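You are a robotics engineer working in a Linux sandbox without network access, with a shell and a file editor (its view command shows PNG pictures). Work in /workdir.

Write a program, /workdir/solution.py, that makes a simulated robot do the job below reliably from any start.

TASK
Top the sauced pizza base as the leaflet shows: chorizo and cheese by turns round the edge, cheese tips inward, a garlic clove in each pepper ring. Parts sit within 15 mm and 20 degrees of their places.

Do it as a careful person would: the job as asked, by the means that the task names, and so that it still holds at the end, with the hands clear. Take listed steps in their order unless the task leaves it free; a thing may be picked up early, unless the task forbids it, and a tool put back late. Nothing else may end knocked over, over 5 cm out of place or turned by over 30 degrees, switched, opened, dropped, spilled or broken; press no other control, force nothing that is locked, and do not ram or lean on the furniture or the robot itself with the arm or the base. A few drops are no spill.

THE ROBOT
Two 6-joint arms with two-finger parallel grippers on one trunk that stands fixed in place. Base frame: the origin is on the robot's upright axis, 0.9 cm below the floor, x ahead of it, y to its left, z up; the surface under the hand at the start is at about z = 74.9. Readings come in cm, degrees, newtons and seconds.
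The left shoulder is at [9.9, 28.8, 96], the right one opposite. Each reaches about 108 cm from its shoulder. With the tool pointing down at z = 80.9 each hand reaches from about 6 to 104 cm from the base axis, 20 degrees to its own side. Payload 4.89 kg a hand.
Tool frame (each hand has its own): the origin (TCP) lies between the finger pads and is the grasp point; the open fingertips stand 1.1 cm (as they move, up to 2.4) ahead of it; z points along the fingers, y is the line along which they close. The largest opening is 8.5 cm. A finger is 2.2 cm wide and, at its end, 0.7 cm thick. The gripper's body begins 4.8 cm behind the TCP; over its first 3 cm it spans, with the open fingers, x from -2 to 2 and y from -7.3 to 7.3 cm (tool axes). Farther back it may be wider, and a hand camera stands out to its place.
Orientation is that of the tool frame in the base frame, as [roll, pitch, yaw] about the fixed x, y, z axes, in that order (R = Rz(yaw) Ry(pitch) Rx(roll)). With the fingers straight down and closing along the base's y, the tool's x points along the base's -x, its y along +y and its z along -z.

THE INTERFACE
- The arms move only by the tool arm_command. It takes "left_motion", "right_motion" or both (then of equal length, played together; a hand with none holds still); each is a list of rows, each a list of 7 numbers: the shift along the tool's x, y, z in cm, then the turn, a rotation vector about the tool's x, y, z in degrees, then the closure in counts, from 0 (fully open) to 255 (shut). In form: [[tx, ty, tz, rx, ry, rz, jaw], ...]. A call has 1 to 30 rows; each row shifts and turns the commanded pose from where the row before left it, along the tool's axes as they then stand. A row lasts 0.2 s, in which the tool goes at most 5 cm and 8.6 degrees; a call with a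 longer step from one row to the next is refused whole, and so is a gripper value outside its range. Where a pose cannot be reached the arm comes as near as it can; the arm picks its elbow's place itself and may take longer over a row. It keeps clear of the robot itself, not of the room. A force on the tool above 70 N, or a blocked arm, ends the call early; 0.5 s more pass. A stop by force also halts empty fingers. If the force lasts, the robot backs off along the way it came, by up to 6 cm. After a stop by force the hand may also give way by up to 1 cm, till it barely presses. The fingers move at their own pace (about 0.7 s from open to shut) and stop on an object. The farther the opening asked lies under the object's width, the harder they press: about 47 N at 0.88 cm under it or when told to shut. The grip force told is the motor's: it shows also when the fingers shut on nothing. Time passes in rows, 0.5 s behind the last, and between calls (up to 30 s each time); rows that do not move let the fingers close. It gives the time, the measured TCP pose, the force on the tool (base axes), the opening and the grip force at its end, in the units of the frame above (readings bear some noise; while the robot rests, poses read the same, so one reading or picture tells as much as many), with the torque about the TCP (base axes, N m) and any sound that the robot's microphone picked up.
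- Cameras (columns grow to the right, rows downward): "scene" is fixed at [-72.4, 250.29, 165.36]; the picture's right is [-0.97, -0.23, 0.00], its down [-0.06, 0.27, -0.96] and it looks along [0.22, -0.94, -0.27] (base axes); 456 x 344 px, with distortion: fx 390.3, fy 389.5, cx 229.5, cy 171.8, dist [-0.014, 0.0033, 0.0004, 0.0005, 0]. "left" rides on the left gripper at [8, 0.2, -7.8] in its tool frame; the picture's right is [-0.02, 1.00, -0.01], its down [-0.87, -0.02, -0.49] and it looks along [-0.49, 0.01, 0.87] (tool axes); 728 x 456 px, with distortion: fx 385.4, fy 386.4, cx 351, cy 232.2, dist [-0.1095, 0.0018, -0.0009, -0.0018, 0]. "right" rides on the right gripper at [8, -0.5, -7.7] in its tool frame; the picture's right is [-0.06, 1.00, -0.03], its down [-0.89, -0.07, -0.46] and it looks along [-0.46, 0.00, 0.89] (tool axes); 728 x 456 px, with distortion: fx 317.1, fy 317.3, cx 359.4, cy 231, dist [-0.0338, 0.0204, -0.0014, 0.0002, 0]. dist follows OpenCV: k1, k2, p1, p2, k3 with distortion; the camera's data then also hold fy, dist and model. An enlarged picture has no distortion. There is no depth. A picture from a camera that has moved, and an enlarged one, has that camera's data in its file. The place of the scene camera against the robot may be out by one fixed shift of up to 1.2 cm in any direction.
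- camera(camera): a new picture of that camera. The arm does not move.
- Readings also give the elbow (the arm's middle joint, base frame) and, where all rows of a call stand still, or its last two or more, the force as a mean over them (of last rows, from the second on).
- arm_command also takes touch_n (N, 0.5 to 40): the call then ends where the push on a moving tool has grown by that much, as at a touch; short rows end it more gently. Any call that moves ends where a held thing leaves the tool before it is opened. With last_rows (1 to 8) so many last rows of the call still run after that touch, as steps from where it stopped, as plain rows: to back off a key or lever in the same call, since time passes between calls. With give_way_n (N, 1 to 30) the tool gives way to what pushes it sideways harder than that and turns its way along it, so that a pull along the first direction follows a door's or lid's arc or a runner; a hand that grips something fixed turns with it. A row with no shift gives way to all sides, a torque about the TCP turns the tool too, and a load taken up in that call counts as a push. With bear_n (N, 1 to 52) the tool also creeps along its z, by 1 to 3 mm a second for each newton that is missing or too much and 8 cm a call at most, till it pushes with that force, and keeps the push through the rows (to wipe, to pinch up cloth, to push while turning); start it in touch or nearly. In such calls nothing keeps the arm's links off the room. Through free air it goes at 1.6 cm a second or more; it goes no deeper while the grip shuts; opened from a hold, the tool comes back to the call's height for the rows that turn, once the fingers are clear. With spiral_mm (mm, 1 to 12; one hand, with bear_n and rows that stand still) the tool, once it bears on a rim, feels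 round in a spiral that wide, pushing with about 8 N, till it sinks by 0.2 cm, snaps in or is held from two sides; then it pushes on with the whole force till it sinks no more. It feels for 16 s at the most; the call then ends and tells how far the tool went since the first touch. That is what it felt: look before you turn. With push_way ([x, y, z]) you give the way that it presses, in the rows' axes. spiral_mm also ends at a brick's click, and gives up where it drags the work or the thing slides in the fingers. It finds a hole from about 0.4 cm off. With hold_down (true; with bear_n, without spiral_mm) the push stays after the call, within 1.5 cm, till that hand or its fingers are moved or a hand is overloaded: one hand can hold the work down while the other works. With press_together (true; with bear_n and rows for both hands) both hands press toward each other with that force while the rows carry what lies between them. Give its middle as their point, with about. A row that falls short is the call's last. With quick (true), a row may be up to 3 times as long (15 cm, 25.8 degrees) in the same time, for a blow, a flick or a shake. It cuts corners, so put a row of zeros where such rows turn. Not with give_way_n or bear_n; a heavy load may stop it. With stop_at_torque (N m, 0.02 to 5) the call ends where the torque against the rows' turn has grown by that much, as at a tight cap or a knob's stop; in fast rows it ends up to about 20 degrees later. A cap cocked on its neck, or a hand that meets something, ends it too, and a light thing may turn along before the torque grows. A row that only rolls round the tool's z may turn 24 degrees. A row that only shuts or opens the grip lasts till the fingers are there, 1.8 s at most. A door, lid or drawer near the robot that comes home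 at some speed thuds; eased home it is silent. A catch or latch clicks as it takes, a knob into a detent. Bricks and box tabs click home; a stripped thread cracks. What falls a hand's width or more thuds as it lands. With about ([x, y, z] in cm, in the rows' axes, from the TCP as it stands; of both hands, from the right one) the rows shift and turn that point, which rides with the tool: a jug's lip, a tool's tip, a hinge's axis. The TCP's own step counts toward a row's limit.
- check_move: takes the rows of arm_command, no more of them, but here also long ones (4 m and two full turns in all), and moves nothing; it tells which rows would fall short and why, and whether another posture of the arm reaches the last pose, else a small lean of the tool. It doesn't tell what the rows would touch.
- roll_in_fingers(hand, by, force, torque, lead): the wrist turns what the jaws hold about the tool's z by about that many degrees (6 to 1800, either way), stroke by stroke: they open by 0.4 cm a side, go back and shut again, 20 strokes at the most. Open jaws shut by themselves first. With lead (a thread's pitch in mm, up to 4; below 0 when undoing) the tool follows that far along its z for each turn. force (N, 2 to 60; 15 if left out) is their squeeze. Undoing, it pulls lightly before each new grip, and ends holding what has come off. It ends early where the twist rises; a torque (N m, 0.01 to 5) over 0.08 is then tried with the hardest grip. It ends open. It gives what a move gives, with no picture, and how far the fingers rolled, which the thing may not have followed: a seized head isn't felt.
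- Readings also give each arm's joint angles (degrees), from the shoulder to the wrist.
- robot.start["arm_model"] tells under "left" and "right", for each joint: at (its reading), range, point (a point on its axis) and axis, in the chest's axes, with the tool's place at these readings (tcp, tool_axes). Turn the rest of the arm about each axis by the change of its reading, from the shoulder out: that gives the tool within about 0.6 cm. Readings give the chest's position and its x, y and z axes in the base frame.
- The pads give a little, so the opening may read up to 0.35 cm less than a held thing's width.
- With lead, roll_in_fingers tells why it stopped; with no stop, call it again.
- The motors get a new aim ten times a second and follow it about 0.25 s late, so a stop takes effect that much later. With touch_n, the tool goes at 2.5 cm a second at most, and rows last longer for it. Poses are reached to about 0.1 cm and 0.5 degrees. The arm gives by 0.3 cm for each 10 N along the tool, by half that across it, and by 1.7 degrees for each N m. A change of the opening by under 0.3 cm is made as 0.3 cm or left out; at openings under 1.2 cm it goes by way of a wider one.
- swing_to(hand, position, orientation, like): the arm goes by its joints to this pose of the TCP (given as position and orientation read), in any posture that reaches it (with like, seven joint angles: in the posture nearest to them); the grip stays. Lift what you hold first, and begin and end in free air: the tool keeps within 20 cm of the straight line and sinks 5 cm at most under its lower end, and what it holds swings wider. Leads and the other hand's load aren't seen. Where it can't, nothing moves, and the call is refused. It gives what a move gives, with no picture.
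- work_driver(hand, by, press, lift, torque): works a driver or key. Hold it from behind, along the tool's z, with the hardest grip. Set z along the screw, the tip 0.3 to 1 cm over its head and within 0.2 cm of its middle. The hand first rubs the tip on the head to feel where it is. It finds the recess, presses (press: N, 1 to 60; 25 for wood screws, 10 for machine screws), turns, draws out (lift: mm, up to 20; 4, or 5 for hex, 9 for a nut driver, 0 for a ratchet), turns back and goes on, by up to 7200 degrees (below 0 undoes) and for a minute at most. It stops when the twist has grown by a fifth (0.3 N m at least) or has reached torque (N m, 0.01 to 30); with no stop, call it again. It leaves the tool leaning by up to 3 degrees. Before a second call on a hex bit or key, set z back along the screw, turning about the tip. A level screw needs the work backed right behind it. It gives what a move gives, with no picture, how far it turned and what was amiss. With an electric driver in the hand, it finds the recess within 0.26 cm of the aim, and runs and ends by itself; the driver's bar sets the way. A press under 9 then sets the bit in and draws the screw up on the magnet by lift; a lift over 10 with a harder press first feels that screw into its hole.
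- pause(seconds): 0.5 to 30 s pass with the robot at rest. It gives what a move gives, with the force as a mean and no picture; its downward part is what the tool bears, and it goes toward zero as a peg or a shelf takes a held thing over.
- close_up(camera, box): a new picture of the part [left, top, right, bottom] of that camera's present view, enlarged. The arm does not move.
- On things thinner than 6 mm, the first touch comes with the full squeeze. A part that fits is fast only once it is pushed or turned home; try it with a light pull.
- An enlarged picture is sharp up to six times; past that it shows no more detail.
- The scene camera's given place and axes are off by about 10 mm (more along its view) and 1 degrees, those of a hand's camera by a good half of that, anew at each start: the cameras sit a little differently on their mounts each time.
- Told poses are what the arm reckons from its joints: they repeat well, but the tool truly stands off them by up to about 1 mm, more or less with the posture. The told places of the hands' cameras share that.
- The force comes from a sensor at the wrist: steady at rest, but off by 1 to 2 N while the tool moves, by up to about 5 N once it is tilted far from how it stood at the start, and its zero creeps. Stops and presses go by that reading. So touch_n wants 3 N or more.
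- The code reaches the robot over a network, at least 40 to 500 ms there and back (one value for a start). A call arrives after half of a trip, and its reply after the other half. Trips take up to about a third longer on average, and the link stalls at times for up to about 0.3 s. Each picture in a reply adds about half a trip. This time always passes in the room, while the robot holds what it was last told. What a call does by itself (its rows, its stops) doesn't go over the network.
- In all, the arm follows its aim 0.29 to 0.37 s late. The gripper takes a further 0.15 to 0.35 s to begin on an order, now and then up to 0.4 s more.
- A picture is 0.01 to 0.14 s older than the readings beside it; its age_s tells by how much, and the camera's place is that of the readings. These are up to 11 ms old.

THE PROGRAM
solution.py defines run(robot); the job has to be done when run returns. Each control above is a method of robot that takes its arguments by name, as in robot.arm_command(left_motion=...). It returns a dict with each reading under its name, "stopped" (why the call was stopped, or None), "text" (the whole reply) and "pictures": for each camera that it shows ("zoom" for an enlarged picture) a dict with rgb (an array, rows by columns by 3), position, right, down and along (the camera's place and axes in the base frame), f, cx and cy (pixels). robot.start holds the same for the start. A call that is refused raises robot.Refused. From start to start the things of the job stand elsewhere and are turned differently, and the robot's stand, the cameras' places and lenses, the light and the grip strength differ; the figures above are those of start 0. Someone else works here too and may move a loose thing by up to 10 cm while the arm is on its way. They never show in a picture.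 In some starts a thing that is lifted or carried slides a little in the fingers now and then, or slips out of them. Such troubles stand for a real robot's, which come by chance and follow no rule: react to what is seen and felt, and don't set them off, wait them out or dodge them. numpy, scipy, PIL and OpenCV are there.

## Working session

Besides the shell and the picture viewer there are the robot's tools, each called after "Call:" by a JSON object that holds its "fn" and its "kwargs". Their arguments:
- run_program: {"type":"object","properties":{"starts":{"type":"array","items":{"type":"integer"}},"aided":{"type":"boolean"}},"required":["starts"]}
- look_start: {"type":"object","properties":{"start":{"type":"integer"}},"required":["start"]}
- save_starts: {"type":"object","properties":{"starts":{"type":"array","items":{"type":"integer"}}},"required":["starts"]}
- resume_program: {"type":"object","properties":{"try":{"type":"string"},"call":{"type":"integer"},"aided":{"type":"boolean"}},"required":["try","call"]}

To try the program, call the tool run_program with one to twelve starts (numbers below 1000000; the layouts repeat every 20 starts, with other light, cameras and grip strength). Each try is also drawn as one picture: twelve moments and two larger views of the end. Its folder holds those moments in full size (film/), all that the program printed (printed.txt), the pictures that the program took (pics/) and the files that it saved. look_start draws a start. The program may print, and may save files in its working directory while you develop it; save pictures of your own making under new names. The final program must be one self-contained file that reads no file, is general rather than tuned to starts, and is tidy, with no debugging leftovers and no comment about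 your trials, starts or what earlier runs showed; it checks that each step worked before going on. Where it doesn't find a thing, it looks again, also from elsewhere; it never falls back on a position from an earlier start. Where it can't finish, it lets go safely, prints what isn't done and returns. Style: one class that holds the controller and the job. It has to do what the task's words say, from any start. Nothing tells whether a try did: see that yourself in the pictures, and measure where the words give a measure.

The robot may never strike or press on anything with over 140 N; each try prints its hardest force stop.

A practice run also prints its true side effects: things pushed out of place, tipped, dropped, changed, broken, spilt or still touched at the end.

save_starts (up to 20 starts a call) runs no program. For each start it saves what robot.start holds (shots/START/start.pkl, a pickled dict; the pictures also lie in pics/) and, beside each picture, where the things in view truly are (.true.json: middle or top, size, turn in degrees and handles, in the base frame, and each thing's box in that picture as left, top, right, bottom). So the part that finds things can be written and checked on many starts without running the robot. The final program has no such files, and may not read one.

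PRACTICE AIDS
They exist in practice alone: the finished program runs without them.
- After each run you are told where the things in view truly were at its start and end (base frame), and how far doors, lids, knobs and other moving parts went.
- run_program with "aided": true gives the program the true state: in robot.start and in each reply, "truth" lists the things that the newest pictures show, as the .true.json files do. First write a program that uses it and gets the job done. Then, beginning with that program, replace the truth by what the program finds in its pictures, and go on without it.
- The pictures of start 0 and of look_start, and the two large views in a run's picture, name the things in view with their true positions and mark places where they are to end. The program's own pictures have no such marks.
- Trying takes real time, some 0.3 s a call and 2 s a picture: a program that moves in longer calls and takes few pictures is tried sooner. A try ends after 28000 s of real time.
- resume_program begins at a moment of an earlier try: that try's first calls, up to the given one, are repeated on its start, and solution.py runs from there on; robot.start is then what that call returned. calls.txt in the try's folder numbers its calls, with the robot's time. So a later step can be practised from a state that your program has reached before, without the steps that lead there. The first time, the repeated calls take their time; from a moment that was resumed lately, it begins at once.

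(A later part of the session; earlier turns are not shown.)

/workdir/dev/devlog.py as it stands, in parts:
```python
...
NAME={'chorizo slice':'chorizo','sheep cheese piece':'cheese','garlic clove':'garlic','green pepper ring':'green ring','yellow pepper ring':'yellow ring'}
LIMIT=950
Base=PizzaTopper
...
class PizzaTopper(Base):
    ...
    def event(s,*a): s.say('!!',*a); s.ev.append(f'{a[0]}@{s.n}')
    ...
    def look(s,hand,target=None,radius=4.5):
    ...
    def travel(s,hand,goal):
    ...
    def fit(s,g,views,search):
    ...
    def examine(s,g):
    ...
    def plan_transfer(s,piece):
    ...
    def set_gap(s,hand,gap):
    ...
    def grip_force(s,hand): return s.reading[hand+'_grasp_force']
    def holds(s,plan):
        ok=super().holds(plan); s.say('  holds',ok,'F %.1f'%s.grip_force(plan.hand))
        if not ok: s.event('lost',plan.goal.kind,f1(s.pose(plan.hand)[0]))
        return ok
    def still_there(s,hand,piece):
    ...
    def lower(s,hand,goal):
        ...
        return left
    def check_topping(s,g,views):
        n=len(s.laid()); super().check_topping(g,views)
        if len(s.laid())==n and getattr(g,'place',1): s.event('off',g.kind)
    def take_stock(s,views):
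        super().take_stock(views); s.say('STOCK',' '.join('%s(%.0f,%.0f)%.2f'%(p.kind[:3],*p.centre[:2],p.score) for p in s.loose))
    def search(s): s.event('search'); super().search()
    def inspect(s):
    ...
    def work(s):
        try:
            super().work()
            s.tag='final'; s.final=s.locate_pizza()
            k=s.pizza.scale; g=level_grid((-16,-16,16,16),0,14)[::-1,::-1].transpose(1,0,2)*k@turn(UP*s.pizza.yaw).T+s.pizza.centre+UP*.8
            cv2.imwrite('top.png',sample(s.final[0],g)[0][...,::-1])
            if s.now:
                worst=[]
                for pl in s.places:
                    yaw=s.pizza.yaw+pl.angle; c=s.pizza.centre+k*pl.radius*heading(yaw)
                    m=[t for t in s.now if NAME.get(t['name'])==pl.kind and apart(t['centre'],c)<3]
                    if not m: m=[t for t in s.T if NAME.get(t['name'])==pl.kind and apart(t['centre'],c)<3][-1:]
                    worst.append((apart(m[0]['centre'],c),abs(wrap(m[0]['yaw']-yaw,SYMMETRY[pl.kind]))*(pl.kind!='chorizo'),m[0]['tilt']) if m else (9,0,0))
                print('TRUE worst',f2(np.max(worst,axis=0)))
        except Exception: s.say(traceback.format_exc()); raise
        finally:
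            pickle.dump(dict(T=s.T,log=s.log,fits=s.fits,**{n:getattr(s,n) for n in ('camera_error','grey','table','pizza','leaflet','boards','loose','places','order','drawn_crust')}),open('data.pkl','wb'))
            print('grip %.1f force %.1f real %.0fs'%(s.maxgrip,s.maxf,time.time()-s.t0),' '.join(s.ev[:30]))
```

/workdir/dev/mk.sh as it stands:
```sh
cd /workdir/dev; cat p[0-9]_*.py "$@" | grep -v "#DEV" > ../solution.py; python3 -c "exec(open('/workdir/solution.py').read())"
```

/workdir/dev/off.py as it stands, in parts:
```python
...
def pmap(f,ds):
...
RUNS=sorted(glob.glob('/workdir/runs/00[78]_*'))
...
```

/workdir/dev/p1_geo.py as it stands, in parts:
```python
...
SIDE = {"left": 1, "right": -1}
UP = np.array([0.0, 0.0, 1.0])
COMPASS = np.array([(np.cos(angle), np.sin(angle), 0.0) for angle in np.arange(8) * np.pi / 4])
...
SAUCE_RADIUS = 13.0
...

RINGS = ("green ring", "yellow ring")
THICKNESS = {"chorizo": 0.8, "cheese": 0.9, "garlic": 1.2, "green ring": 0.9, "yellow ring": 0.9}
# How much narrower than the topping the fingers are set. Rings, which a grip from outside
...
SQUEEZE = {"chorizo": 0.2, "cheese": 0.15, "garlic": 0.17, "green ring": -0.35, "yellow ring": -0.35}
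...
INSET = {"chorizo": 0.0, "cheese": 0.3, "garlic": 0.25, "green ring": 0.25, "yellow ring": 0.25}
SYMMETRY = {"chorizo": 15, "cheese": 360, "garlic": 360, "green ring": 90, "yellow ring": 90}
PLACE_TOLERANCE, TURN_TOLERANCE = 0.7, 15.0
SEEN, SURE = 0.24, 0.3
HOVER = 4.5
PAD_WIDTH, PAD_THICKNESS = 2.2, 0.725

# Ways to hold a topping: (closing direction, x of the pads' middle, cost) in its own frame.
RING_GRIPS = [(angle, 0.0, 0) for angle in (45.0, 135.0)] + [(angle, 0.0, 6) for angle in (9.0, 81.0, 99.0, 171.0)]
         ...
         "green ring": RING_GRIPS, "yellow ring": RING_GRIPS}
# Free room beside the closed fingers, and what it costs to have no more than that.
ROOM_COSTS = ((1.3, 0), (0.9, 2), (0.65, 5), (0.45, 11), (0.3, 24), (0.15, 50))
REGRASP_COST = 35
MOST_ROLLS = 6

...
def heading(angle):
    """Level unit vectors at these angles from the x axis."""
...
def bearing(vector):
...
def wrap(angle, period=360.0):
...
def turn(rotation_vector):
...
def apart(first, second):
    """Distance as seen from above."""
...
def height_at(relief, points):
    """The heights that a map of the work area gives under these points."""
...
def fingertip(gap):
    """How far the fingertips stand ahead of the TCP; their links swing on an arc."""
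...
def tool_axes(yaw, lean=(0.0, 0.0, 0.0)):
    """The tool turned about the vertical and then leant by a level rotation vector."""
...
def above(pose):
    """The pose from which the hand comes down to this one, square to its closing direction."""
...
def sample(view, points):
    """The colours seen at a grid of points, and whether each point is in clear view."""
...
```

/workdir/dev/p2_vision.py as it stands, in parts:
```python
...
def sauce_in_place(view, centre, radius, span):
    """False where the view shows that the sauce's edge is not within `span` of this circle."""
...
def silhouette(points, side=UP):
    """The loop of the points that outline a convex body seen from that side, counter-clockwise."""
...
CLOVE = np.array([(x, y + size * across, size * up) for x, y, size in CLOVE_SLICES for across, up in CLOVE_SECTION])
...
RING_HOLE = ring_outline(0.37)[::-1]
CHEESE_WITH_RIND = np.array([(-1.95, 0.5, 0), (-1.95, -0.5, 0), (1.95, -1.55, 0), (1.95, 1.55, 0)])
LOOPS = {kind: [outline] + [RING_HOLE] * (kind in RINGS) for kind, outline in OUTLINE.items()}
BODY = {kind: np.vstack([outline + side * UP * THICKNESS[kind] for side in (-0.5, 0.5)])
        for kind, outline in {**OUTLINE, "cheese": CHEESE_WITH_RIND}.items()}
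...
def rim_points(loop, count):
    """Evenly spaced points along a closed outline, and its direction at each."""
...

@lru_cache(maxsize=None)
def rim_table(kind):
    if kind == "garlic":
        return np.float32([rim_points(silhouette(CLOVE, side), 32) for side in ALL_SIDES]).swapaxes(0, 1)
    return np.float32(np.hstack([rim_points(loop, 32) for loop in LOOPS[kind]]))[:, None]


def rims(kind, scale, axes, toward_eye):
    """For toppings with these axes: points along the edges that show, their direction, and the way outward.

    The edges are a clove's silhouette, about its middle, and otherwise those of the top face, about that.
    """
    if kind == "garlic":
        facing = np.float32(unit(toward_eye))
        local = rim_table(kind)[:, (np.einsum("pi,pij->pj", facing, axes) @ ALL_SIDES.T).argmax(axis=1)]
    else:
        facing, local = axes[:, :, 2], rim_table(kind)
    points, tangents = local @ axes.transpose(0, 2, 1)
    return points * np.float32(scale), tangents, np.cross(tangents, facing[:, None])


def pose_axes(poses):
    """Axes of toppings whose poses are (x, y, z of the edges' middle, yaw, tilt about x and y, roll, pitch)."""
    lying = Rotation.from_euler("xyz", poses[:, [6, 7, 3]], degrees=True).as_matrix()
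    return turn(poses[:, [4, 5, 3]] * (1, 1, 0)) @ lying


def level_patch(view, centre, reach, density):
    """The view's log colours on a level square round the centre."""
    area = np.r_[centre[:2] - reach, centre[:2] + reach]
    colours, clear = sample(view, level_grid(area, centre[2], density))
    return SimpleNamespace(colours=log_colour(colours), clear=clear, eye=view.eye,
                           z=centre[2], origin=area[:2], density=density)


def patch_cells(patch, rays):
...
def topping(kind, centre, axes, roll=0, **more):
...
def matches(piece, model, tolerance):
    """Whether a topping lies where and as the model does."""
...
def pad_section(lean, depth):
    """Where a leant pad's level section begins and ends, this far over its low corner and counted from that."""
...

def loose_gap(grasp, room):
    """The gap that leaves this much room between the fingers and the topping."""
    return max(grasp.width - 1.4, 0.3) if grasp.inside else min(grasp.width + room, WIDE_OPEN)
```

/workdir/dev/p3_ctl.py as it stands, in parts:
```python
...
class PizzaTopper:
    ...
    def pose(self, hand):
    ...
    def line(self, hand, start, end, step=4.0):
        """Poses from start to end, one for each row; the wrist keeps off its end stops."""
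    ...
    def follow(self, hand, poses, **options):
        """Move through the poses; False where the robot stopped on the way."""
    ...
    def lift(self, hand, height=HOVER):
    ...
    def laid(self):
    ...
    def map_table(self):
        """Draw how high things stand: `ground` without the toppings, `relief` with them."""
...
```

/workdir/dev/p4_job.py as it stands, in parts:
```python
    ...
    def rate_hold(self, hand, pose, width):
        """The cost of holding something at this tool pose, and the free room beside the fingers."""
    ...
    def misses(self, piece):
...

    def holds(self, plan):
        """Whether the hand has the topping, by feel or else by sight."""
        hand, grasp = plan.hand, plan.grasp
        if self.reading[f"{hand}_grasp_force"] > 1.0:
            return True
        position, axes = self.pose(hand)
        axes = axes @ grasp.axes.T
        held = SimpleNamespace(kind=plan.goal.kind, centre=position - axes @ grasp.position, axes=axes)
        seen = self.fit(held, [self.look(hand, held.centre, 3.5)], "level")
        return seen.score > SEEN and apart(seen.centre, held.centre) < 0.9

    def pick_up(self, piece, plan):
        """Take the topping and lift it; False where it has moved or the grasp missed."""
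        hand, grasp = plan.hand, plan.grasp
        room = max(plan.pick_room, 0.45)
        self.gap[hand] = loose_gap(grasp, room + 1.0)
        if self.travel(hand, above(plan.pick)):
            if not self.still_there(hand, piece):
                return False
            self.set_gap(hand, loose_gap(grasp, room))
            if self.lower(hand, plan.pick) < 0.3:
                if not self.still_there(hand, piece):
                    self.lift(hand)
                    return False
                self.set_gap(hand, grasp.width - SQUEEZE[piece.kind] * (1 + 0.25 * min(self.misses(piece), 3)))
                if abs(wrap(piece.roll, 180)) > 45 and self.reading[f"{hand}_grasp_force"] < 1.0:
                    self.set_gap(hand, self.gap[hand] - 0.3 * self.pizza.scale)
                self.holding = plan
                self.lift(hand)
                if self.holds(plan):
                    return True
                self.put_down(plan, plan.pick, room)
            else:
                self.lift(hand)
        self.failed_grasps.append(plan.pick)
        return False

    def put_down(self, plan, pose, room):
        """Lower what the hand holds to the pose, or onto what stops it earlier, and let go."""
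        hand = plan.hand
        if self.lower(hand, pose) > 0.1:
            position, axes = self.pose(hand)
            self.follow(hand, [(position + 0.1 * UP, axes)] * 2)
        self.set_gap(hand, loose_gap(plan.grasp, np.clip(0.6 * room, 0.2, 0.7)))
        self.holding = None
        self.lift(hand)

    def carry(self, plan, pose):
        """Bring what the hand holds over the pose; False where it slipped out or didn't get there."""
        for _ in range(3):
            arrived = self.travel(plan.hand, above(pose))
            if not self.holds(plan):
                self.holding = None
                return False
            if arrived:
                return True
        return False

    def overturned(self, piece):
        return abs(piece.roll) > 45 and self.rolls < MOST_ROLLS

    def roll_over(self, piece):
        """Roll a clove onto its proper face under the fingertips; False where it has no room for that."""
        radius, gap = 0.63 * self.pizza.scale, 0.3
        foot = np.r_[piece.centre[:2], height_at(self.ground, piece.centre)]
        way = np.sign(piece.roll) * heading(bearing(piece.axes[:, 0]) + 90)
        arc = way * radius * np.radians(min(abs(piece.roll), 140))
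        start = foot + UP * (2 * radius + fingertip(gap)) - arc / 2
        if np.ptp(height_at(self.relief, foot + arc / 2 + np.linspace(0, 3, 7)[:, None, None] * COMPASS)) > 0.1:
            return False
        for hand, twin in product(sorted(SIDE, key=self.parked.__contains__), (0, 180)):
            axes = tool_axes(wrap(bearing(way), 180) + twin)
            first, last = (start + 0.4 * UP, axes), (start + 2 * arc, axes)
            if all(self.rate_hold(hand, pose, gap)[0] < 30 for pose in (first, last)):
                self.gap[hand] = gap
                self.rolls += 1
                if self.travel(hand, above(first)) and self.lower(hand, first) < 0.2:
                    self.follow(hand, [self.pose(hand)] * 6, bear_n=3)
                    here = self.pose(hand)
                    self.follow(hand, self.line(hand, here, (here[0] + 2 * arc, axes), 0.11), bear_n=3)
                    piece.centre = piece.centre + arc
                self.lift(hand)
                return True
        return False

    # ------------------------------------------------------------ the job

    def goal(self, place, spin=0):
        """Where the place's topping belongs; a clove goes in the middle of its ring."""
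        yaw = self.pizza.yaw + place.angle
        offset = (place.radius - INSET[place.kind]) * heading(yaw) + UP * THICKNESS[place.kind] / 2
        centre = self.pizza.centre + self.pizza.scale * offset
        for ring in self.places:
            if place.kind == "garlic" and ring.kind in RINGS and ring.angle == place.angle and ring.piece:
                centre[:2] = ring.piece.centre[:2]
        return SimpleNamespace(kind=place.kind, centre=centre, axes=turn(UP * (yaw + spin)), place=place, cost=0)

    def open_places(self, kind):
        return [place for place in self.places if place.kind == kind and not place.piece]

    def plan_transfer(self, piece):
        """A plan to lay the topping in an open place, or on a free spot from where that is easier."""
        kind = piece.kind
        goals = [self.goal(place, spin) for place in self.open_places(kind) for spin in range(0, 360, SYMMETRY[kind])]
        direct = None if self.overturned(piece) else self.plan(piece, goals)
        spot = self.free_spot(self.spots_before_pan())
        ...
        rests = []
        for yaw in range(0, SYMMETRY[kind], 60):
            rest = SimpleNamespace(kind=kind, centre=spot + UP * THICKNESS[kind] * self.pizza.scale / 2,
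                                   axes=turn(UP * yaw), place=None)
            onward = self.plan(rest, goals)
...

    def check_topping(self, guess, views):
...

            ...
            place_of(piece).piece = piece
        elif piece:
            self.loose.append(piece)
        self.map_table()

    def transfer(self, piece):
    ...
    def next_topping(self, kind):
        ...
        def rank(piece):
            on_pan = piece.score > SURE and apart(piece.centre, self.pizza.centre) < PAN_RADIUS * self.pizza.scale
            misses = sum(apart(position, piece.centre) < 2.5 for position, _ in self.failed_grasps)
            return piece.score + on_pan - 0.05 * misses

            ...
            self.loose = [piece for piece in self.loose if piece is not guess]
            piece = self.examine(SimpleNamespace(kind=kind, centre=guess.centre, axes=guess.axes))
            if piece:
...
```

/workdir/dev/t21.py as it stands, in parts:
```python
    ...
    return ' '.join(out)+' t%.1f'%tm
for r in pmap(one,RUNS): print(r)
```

View /workdir/dev/t.png

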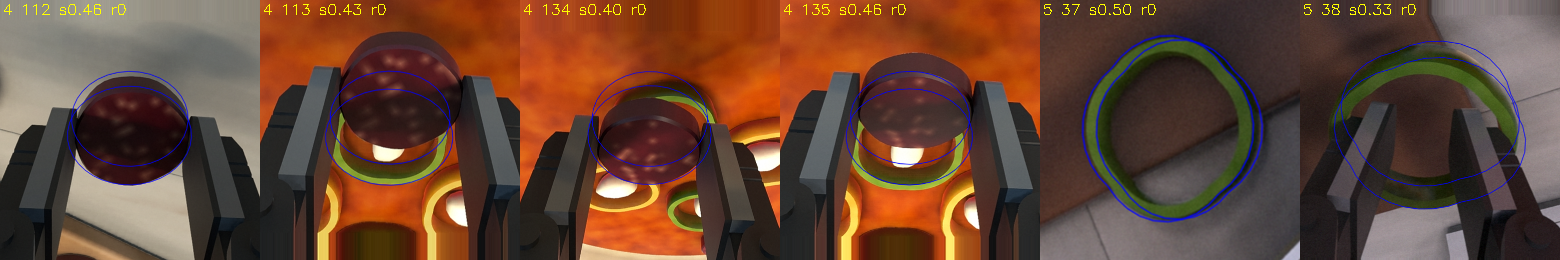

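```bash
cd /workdir/dev
python3 - <<'E'
s=open('p1_geo.py').read()
a=s.index("# Ways to hold a topping"); b=s.index("# Free room beside")
s=s[:a]+'''# Ways to hold a topping: (closing direction, point between the pads' middles, cost) in its own frame.
RING_GRIPS = [(angle, (0, 0), 0) for angle in (45, 135)] + [(angle, (0, 0), 6) for angle in (9, 81, 99, 171)]
GRIPS = {"chorizo": [(angle, (0, 0), 0) for angle in range(0, 180, 15)],
         "cheese": [(0, (0, 0), 0)] + [(angle, (1.6, 0), 60) for angle in (90, 75, 105)],
         "garlic": [(90 + angle, (-0.1, 0), 1.4 * abs(angle)) for angle in (0, -15, 15, -30, 30)] + [(2, (0, 0.24), 50)],
         "green ring": RING_GRIPS, "yellow ring": RING_GRIPS}
'''+s[b:]
s=s.replace('''RINGS = ("green ring", "yellow ring")
''','''RINGS, FIRM = ("green ring", "yellow ring"), ("cheese", "garlic")
''')
s=s.replace("PLACE_TOLERANCE, TURN_TOLERANCE = 0.7, 15.0","PLACE_TOLERANCE, TURN_TOLERANCE = 1.0, 14.0")
s=s.replace("SEEN, SURE = 0.24, 0.3","SEEN, SURE = 0.2, 0.3")
open('p1_geo.py','w').write(s)

s=open('p2_vision.py').read()
s=s.replace("(1.95, -1.55, 0), (1.95, 1.55, 0)","(1.95, -1.52, 0), (1.95, 1.52, 0)")
a=s.index("@lru_cache(maxsize=None)\ndef grasps"); b=s.index("def loose_gap")
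s=s[:a]+'''@lru_cache(maxsize=None)
def grasps(kind, scale):
    """Tool poses that hold a topping, in its own frame, the cheapest first.

    A grasp's width is the gap at which the fingers first touch the topping. It costs more
    where that depends on how well the pads are placed.
    """
    outline = scale * rim_points(silhouette(BODY[kind] * (1, 1, 0)), 400)[0]
    thickness, found = THICKNESS[kind] * scale, []
    heights = (0.18, 0.42, thickness - 0.25) if kind == "garlic" else (0.18, 0.42)
    for (angle, anchor, cost), twin, slide, lean, height in product(
            GRIPS[kind], (0.0, 180.0), (0.0,) if kind in RINGS else (0.0, -0.5, 0.5),
            (0, -15, 15, -30, 30, -45, 45), heights):
        closing, along = heading(angle + twin), heading(angle + twin + 90)
        middle = scale * along[:2] @ anchor + slide
        first, last = pad_section(lean, thickness - height if kind in RINGS else 0.4)
        if kind in RINGS:
            span = (np.sqrt((2.2 * scale) ** 2 - (last - first) ** 2 / 4) - PAD_THICKNESS) * np.array([-1, 1])
        else:
            sure, span, possible = (outline[abs(outline @ along - middle) < (last - first) / 2 + slack] @ closing
                                    for slack in (-0.2, 0.0, 0.3))
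            cost += 100 * max(0.0, np.ptp(possible) - np.ptp(sure) - 0.05)
        width = np.ptp(span)
        axes = turn(closing * lean) @ np.column_stack([along, closing, -UP])
        low_side = -1 if axes[2, 0] > 0 else 1
        low_corner = (along * (middle + low_side * (first + last) / 2) + closing * (span.min() + width / 2)
                      + UP * (height - thickness / 2))
        found.append(SimpleNamespace(
            position=low_corner - axes @ (low_side * PAD_WIDTH / 2, 0, fingertip(width - SQUEEZE[kind])),
            axes=axes, width=width, inside=kind in RINGS,
            cost=cost + (lean / 10) ** 2 + (20 * abs(slide) + 100 * (height - 0.18)) * (1 + abs(lean) / 15)))
    return sorted(found, key=lambda grasp: grasp.cost)


'''+s[b:]
open('p2_vision.py','w').write(s)

s=open('p4_job.py').read()
a=s.index("    def holds("); b=s.index("    def put_down")
s=s[:a]+'''    def holds(self, plan):
        """Whether the hand has the topping: a firm one by feel, a soft one also by sight."""
        hand, grasp, kind = plan.hand, plan.grasp, plan.goal.kind
        felt = self.reading[f"{hand}_grasp_force"] > 0.8
        if felt or kind in FIRM:
            return felt
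        position, axes = self.pose(hand)
        axes = axes @ grasp.axes.T
        held = topping(kind, position - axes @ grasp.position, axes)
        return self.fit(held, [self.look(hand, held.centre, 3.5)], "level").score > SEEN

    def grip(self, piece, plan):
        """Close the fingers gently, a little tighter after each miss; on a firm topping, till they feel it."""
        hand = plan.hand
        self.set_gap(hand, plan.grasp.width - SQUEEZE[piece.kind] * (1 + 0.25 * min(self.misses(piece), 3)))
        for _ in range(2):
            if piece.kind in FIRM and self.reading[f"{hand}_grasp_force"] < 1.5:
                self.set_gap(hand, self.gap[hand] - 0.31)

    def pick_up(self, piece, plan):
        """Take the topping and lift it; False where it has moved or the grasp missed."""
        hand, room = plan.hand, max(plan.pick_room, 0.45)
        self.gap[hand] = loose_gap(plan.grasp, room + 1.0)
        if self.travel(hand, above(plan.pick)):
            if not self.still_there(hand, piece):
                return False
            self.set_gap(hand, loose_gap(plan.grasp, room))
            if self.lower(hand, plan.pick) < 0.3:
                self.grip(piece, plan)
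                self.holding = plan
            self.lift(hand)
            if self.holding and self.holds(plan):
                return True
            if self.holding:
                self.put_down(plan, plan.pick, room)
        self.failed_grasps.append(plan.pick)
        return False

    def let_go(self, room):
        self.set_gap(self.holding.hand, loose_gap(self.holding.grasp, np.clip(0.6 * room, 0.2, 0.7)))
        self.holding = None

'''+s[b:]
s=s.replace('''        self.set_gap(hand, loose_gap(plan.grasp, np.clip(0.6 * room, 0.2, 0.7)))
        self.holding = None
        self.lift(hand)''','''        self.let_go(room)
        self.lift(hand)''')
s=s.replace('''            if not self.holds(plan):
                self.holding = None
                return False''','''            if not self.holds(plan):
                self.let_go(1.0)
                return False''')
a=s.index("    def overturned("); b=s.index("    # ------------------------------------------------------------ the job")
s=s[:a]+'''    def overturned(self, piece):
        return piece.roll != 0 and self.rolls < MOST_ROLLS

    def roll_over(self, piece):
        """Roll a clove onto its proper face under the fingertips; False where it has no room for that."""
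        scale, gap = self.pizza.scale, 0.3
        foot = np.r_[piece.centre[:2], height_at(self.ground, piece.centre)]
        way = np.sign(piece.roll) * heading(bearing(piece.axes[:, 0]) + 90)
        arc = way * ROLLING_RADIUS * scale * np.radians(min(abs(piece.roll), 150))
        height = scale * np.ptp(CLOVE @ turn((piece.roll, 0, 0))[2])
        start = foot + UP * (height + 0.2 + fingertip(gap)) - arc / 2
        if np.ptp(height_at(self.relief, foot + arc / 2 + np.linspace(0, 3, 7)[:, None, None] * COMPASS)) > 0.1:
            return False
        for hand, twin in product(sorted(SIDE, key=self.parked.__contains__), (0, 180)):
            axes = tool_axes(wrap(bearing(way), 180) + twin)
            first, last = (start, axes), (start + 2 * arc, axes)
            if all(self.rate_hold(hand, pose, gap)[0] < 30 for pose in (first, last)):
                self.gap[hand] = gap
                self.rolls += 1
                if self.travel(hand, above(first)) and self.lower(hand, first) < 0.4:
                    self.follow(hand, [self.pose(hand)] * 10, bear_n=4)
                    here = self.pose(hand)
                    self.follow(hand, self.line(hand, here, (here[0] + 2 * arc, axes), 0.11), bear_n=4)
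                    piece.centre = piece.centre + arc
                self.lift(hand)
                return True
        return False

'''+s[b:]
s=s.replace('''        return SimpleNamespace(kind=place.kind, centre=centre, axes=turn(UP * (yaw + spin)), place=place, cost=0)
''','''        return topping(place.kind, centre, turn(UP * (yaw + spin)), place=place, cost=0)
''')
a=s.index("    def goal("); b=s.index("    def open_places")
s=s[:a]+'''    def as_drawn(self, place, inset=0.0, spin=0):
        """The place's topping as the leaflet has it, but set in toward the middle and turned by so much."""
        yaw = self.pizza.yaw + place.angle
        offset = (place.radius - inset) * heading(yaw) + UP * THICKNESS[place.kind] / 2
        return topping(place.kind, self.pizza.centre + self.pizza.scale * offset, turn(UP * (yaw + spin)),
                       place=place, cost=0)

    def goal(self, place, spin):
        """Where to lay the place's topping; a clove goes in the middle of its ring."""
        goal = self.as_drawn(place, INSET[place.kind], spin)
        for ring in self.places:
            if place.kind == "garlic" and ring.kind in RINGS and ring.angle == place.angle and ring.piece:
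                goal.centre[:2] = ring.piece.centre[:2]
        return goal

'''+s[b:]
s=s.replace('''            rest = SimpleNamespace(kind=kind, centre=spot + UP * THICKNESS[kind] * self.pizza.scale / 2,
                                   axes=turn(UP * yaw), place=None)''','''            rest = topping(kind, spot + UP * THICKNESS[kind] * self.pizza.scale / 2, turn(UP * yaw),
                           piece.roll, place=None)''')
a=s.index("    def check_topping("); b=s.index("    def search(")
s=s[:a]+'''    def book(self, piece):
        """Enter a topping in the open place that it fills; False where it fills none."""
        for place in self.open_places(piece.kind):
            if matches(piece, self.as_drawn(place), PLACE_TOLERANCE) and not self.overturned(piece):
                place.piece = piece
                return True
        return False

    def check_topping(self, guess, views):
        """See how a topping lies, and book it to its place or with the loose ones; False where it is gone."""
        piece = self.fit(guess, views, "level")
        if piece.score < SURE or not self.book(piece):
            piece = self.examine(piece if piece.score > SURE else guess)
            if piece and not self.book(piece):
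                self.loose.append(piece)
        self.map_table()
        return piece is not None

    def deliver(self, piece, plan):
        """Lay what the hand holds at its goal, or back if the base has moved; False where it got lost."""
        hand, goal, radius = plan.hand, plan.goal, SAUCE_RADIUS * self.pizza.scale
        if self.carry(plan, plan.put) and (
                not goal.place or sauce_in_place(self.look(hand), self.pizza.centre, radius, 0.7)):
            self.put_down(plan, plan.put, plan.put_room)
            self.set_gap(hand, loose_gap(plan.grasp, 3.0))
            return self.check_topping(goal, [self.look(hand, goal.centre)])
        if self.holding and self.carry(plan, plan.pick):
            self.put_down(plan, plan.pick, plan.pick_room)
            self.loose.append(piece)
            self.inspect()
            return True
        if self.holding:
            raise RuntimeError("the arm is blocked")
        return False

    def transfer(self, piece):
        """Take a topping toward its place; whatever goes wrong, the model shows what is left to do."""
        self.map_table()
        if self.overturned(piece) and self.roll_over(piece):
            self.loose.append(piece)
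            return
        plan = self.plan_transfer(piece)
        if plan is None:
            self.failed_grasps.append((piece.centre, np.zeros((3, 3))))
        if plan is None or not self.pick_up(piece, plan):
            self.loose.append(piece)
        elif not self.deliver(piece, plan):
            self.failed_grasps.append(plan.pick)
            self.inspect()
            self.search()

'''+s[b:]
s=s.replace('''            misses = sum(apart(position, piece.centre) < 2.5 for position, _ in self.failed_grasps)
            return piece.score + on_pan - 0.05 * misses''','''            return piece.score + on_pan - 0.05 * self.misses(piece)''')
s=s.replace("self.examine(SimpleNamespace(kind=kind, centre=guess.centre, axes=guess.axes))","self.examine(topping(kind, guess.centre, guess.axes))")
s=s.replace('''            if piece:
                self.transfer(piece)
            else:
                self.search()''','''            if piece is None:
                self.search()
            elif not self.book(piece):
                self.transfer(piece)
            self.map_table()''')
open('p4_job.py','w').write(s)

s=open('devlog.py').read()
s=s.replace('''n=len(s.laid()); super().check_topping(g,views)
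        if len(s.laid())==n and getattr(g,'place',1): s.event('off',g.kind)''','''n=len(s.laid()); r=super().check_topping(g,views)
        if len(s.laid())==n and getattr(g,'place',1): s.event('off',g.kind)
        return r''')
s=s.replace("sample(s.final[0],g)[0][...,::-1])","sample(s.final[0],g)[0][...,::-1].astype(np.uint8))").replace("LIMIT=950","LIMIT=1000")
open('devlog.py','w').write(s)
s=open('t21.py').read(); s=s.replace("for r in pmap(one,RUNS)","for r in pmap(one,RUNS)"); open('t21.py','w').write(s)
E
sh mk.sh devlog.py; time python3 t21.py | cut -c1-260
```

```text
   >> rt6 garlic [107.1   26.6   74.72] yaw 69 tilt 0 cost 134 grasp 59  pick cost 7 lean 30 spare 1.4 depth -0.16 at tool [ 1.18 -2.16  2.4 ] world [105.89  24.76] h 0.0;
   >> 107 garlic [88.4  26.   74.31] yaw 36 tilt 0 cost 116 grasp 42  pick cost 11 lean 0 spare 8.0 depth -0.19 at tool [-1.18 -1.79  2.43] world [89.66 24.41] h 0.0;
   >> 112 cheese [ 75.2  -11.3   74.93] yaw 108 tilt 0 cost 120 grasp 70  pick cost 26 lean 0 spare 5.4 depth -0.20 at tool [-1.18 -2.35  2.37] world [ 72.36 -11.57] h 0.0;
   >> 115 garlic [100.3   25.6   74.16] yaw 60 tilt 0 cost 148 grasp 59  pick cost 10 lean 30 spare 7.7 depth -0.16 at tool [ 1.18 -2.16  2.4 ] world [98.82 23.98] h 0.0;
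   >> 115 cheese [106.9  -25.7   74.02] yaw -110 tilt 0 cost 174 grasp 80  pick cost 19 lean 45 spare 1.3 depth -0.14 at tool [-1.18 -2.33  2.37] world [104.47 -25.96] h 0.0;
   >> 116 garlic [97.6  38.7  74.14] yaw -123 tilt 0 cost 166 grasp 59  pick cost 17 lean 30 spare 10.6 depth -0.16 at tool [ 1.18 -2.05  2.41] world [96.46 36.97] h 0.0;
   >> 116 cheese [104.4 -13.   74. ] yaw 38 tilt 0 cost 192 grasp 130  pick cost 38 lean 45 spare 1.0 depth -0.14 at tool [-1.18 -2.19  2.39] world [103.5  -11.27] h 0.0;
   >> 119 garlic [ 99.4  -27.9   75.26] yaw 104 tilt 0 cost 126 grasp 58  pick cost 12 lean 30 spare 2.1 depth -0.15 at tool [1.18 1.4  2.44] world [ 97.91 -27.87] h 0.0;
   >> rt5 garlic [87.1  18.6  73.95] yaw 88 tilt 0 cost 124 grasp 60  pick cost 2 lean 0 spare 8.2 depth -0.20 at tool [-1.18 -2.2   2.39] world [87.53 16.43] h 0.0;
   >> 101 cheese [105.6  -32.6   74.03] yaw -18 tilt 0 cost 127 grasp 105  pick cost 7 lean 30 spare 2.4 depth -0.16 at tool [ 1.18 -2.33  2.37] world [106.18 -35.46] h 0.0;
   >> 108 garlic [104.4   32.9   74.95] yaw 55 tilt 0 cost 137 grasp 59  pick cost 8 lean 30 spare 3.7 depth -0.16 at tool [ 1.18 -2.12  2.4 ] world [102.81  31.44] h 0.0;
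   >> 108 cheese [102.  -29.6  74.8] yaw 43 tilt 0 cost 128 grasp 104  pick cost 7 lean 30 spare 5.4 depth -0.16 at tool [ 1.18 -2.3   2.37] world [103.46 -30.88] h 0.0;
rt5 k1.03 |gre 2 2 |yel 1 2 |gar 26 25 124R(87,19)d2 27 28 |cho 1 6 0 1 2 2 |che 13 15 14 14 24 27 t2.5
rt6 k1.00 |gre 1 2 |yel 2 1 |gar 134R(107,27)d2 26 38 52 |cho 1 1 2 2 2 19 |che 12 15 20 44 19 27 t2.3
101 k0.99 |gre 2 1 |yel 1 1 |gar 79R(93,38) 35 57 34 |cho 0 2 1 2 5 6 |che 127d105 14 16 19 26 27 t2.6
107 k0.98 |gre 6 1 |yel 1 3 |gar 116R(88,26)d60 27 29 37 35 |cho 0 0 0 2 2 4 |che 19 19 68 19 26 75d90 t2.7
108 k0.97 |gre 1 2 |yel 1 1 |gar 137R(104,33)d2 29 37 35 36 |cho 1 1 1 2 2 3 |che 73d90 16 128d75 16 20 18 t2.4
109 k1.03 |gre 1 1 |yel 1 1 |gar 26 27 28 |cho 1 1 49 1 2 3 |che 14 15 72d90 15 15 27 t0.8
110 k1.02 |gre 1 2 |yel 1 1 |gar 36 28 28 38 |cho 0 2 1 8 3 10 |che 12 13 42 16 16 26 t1.0
111 k0.97 |gre 1 1 |yel 3 2 |gar 34 35 38 |cho 1 2 2 2 4 2 |che 13 26 27 25 25 51 t1.1
112 k1.01 |gre 2 2 |yel 1 |gar 4 26 26 |cho 0 0 1 2 2 7 |che 12 13 120d75 16 19 29 t1.3
114 k0.92 |gre 2 2 |yel 0 1 |gar 38 50 48 53 |cho 0 2 2 2 2 5 |che 20 25 71d90 26 28 55 t4.2
115 k0.99 |gre 3 0 |yel 1 0 |gar 25 29 148R(100,26)d2 37 38 |cho 0 1 2 2 1 2 |che 13 16 17 20 174R(107,-26)d75 24 29 t2.0
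116 k0.91 |gre 2 1 |yel 1 1 |gar 49 49 166R(98,39)d2 48 50 |cho 1 1 1 2 2 3 |che 25 26 25 31 192d105 28 t4.1
118 k1.02 |gre 7 2 |yel 2 1 |gar 27 24 28 79R(87,-26) 36 |cho 0 1 2 2 2 1 |che 12 70 14 16 26 28 t1.8
119 k0.91 |gre 1 1 |yel 1 1 |gar 50 54 49 126d60 |cho 1 1 1 2 3 5 |che 26 29 27 31 94d90 55 t3.9
real	1m23.260s
user	2m32.573s
sys	0m0.738s
```

```bash
cd /workdir/dev; sed -i 's/^MOST_ROLLS = 6/ROLLING_RADIUS, MOST_ROLLS = 0.78, 6/' p1_geo.py; sh mk.sh devlog.py; python3 -m pyflakes ../solution.py 2>&1 | head
```

```text
python3.13: No module named pyflakes
```

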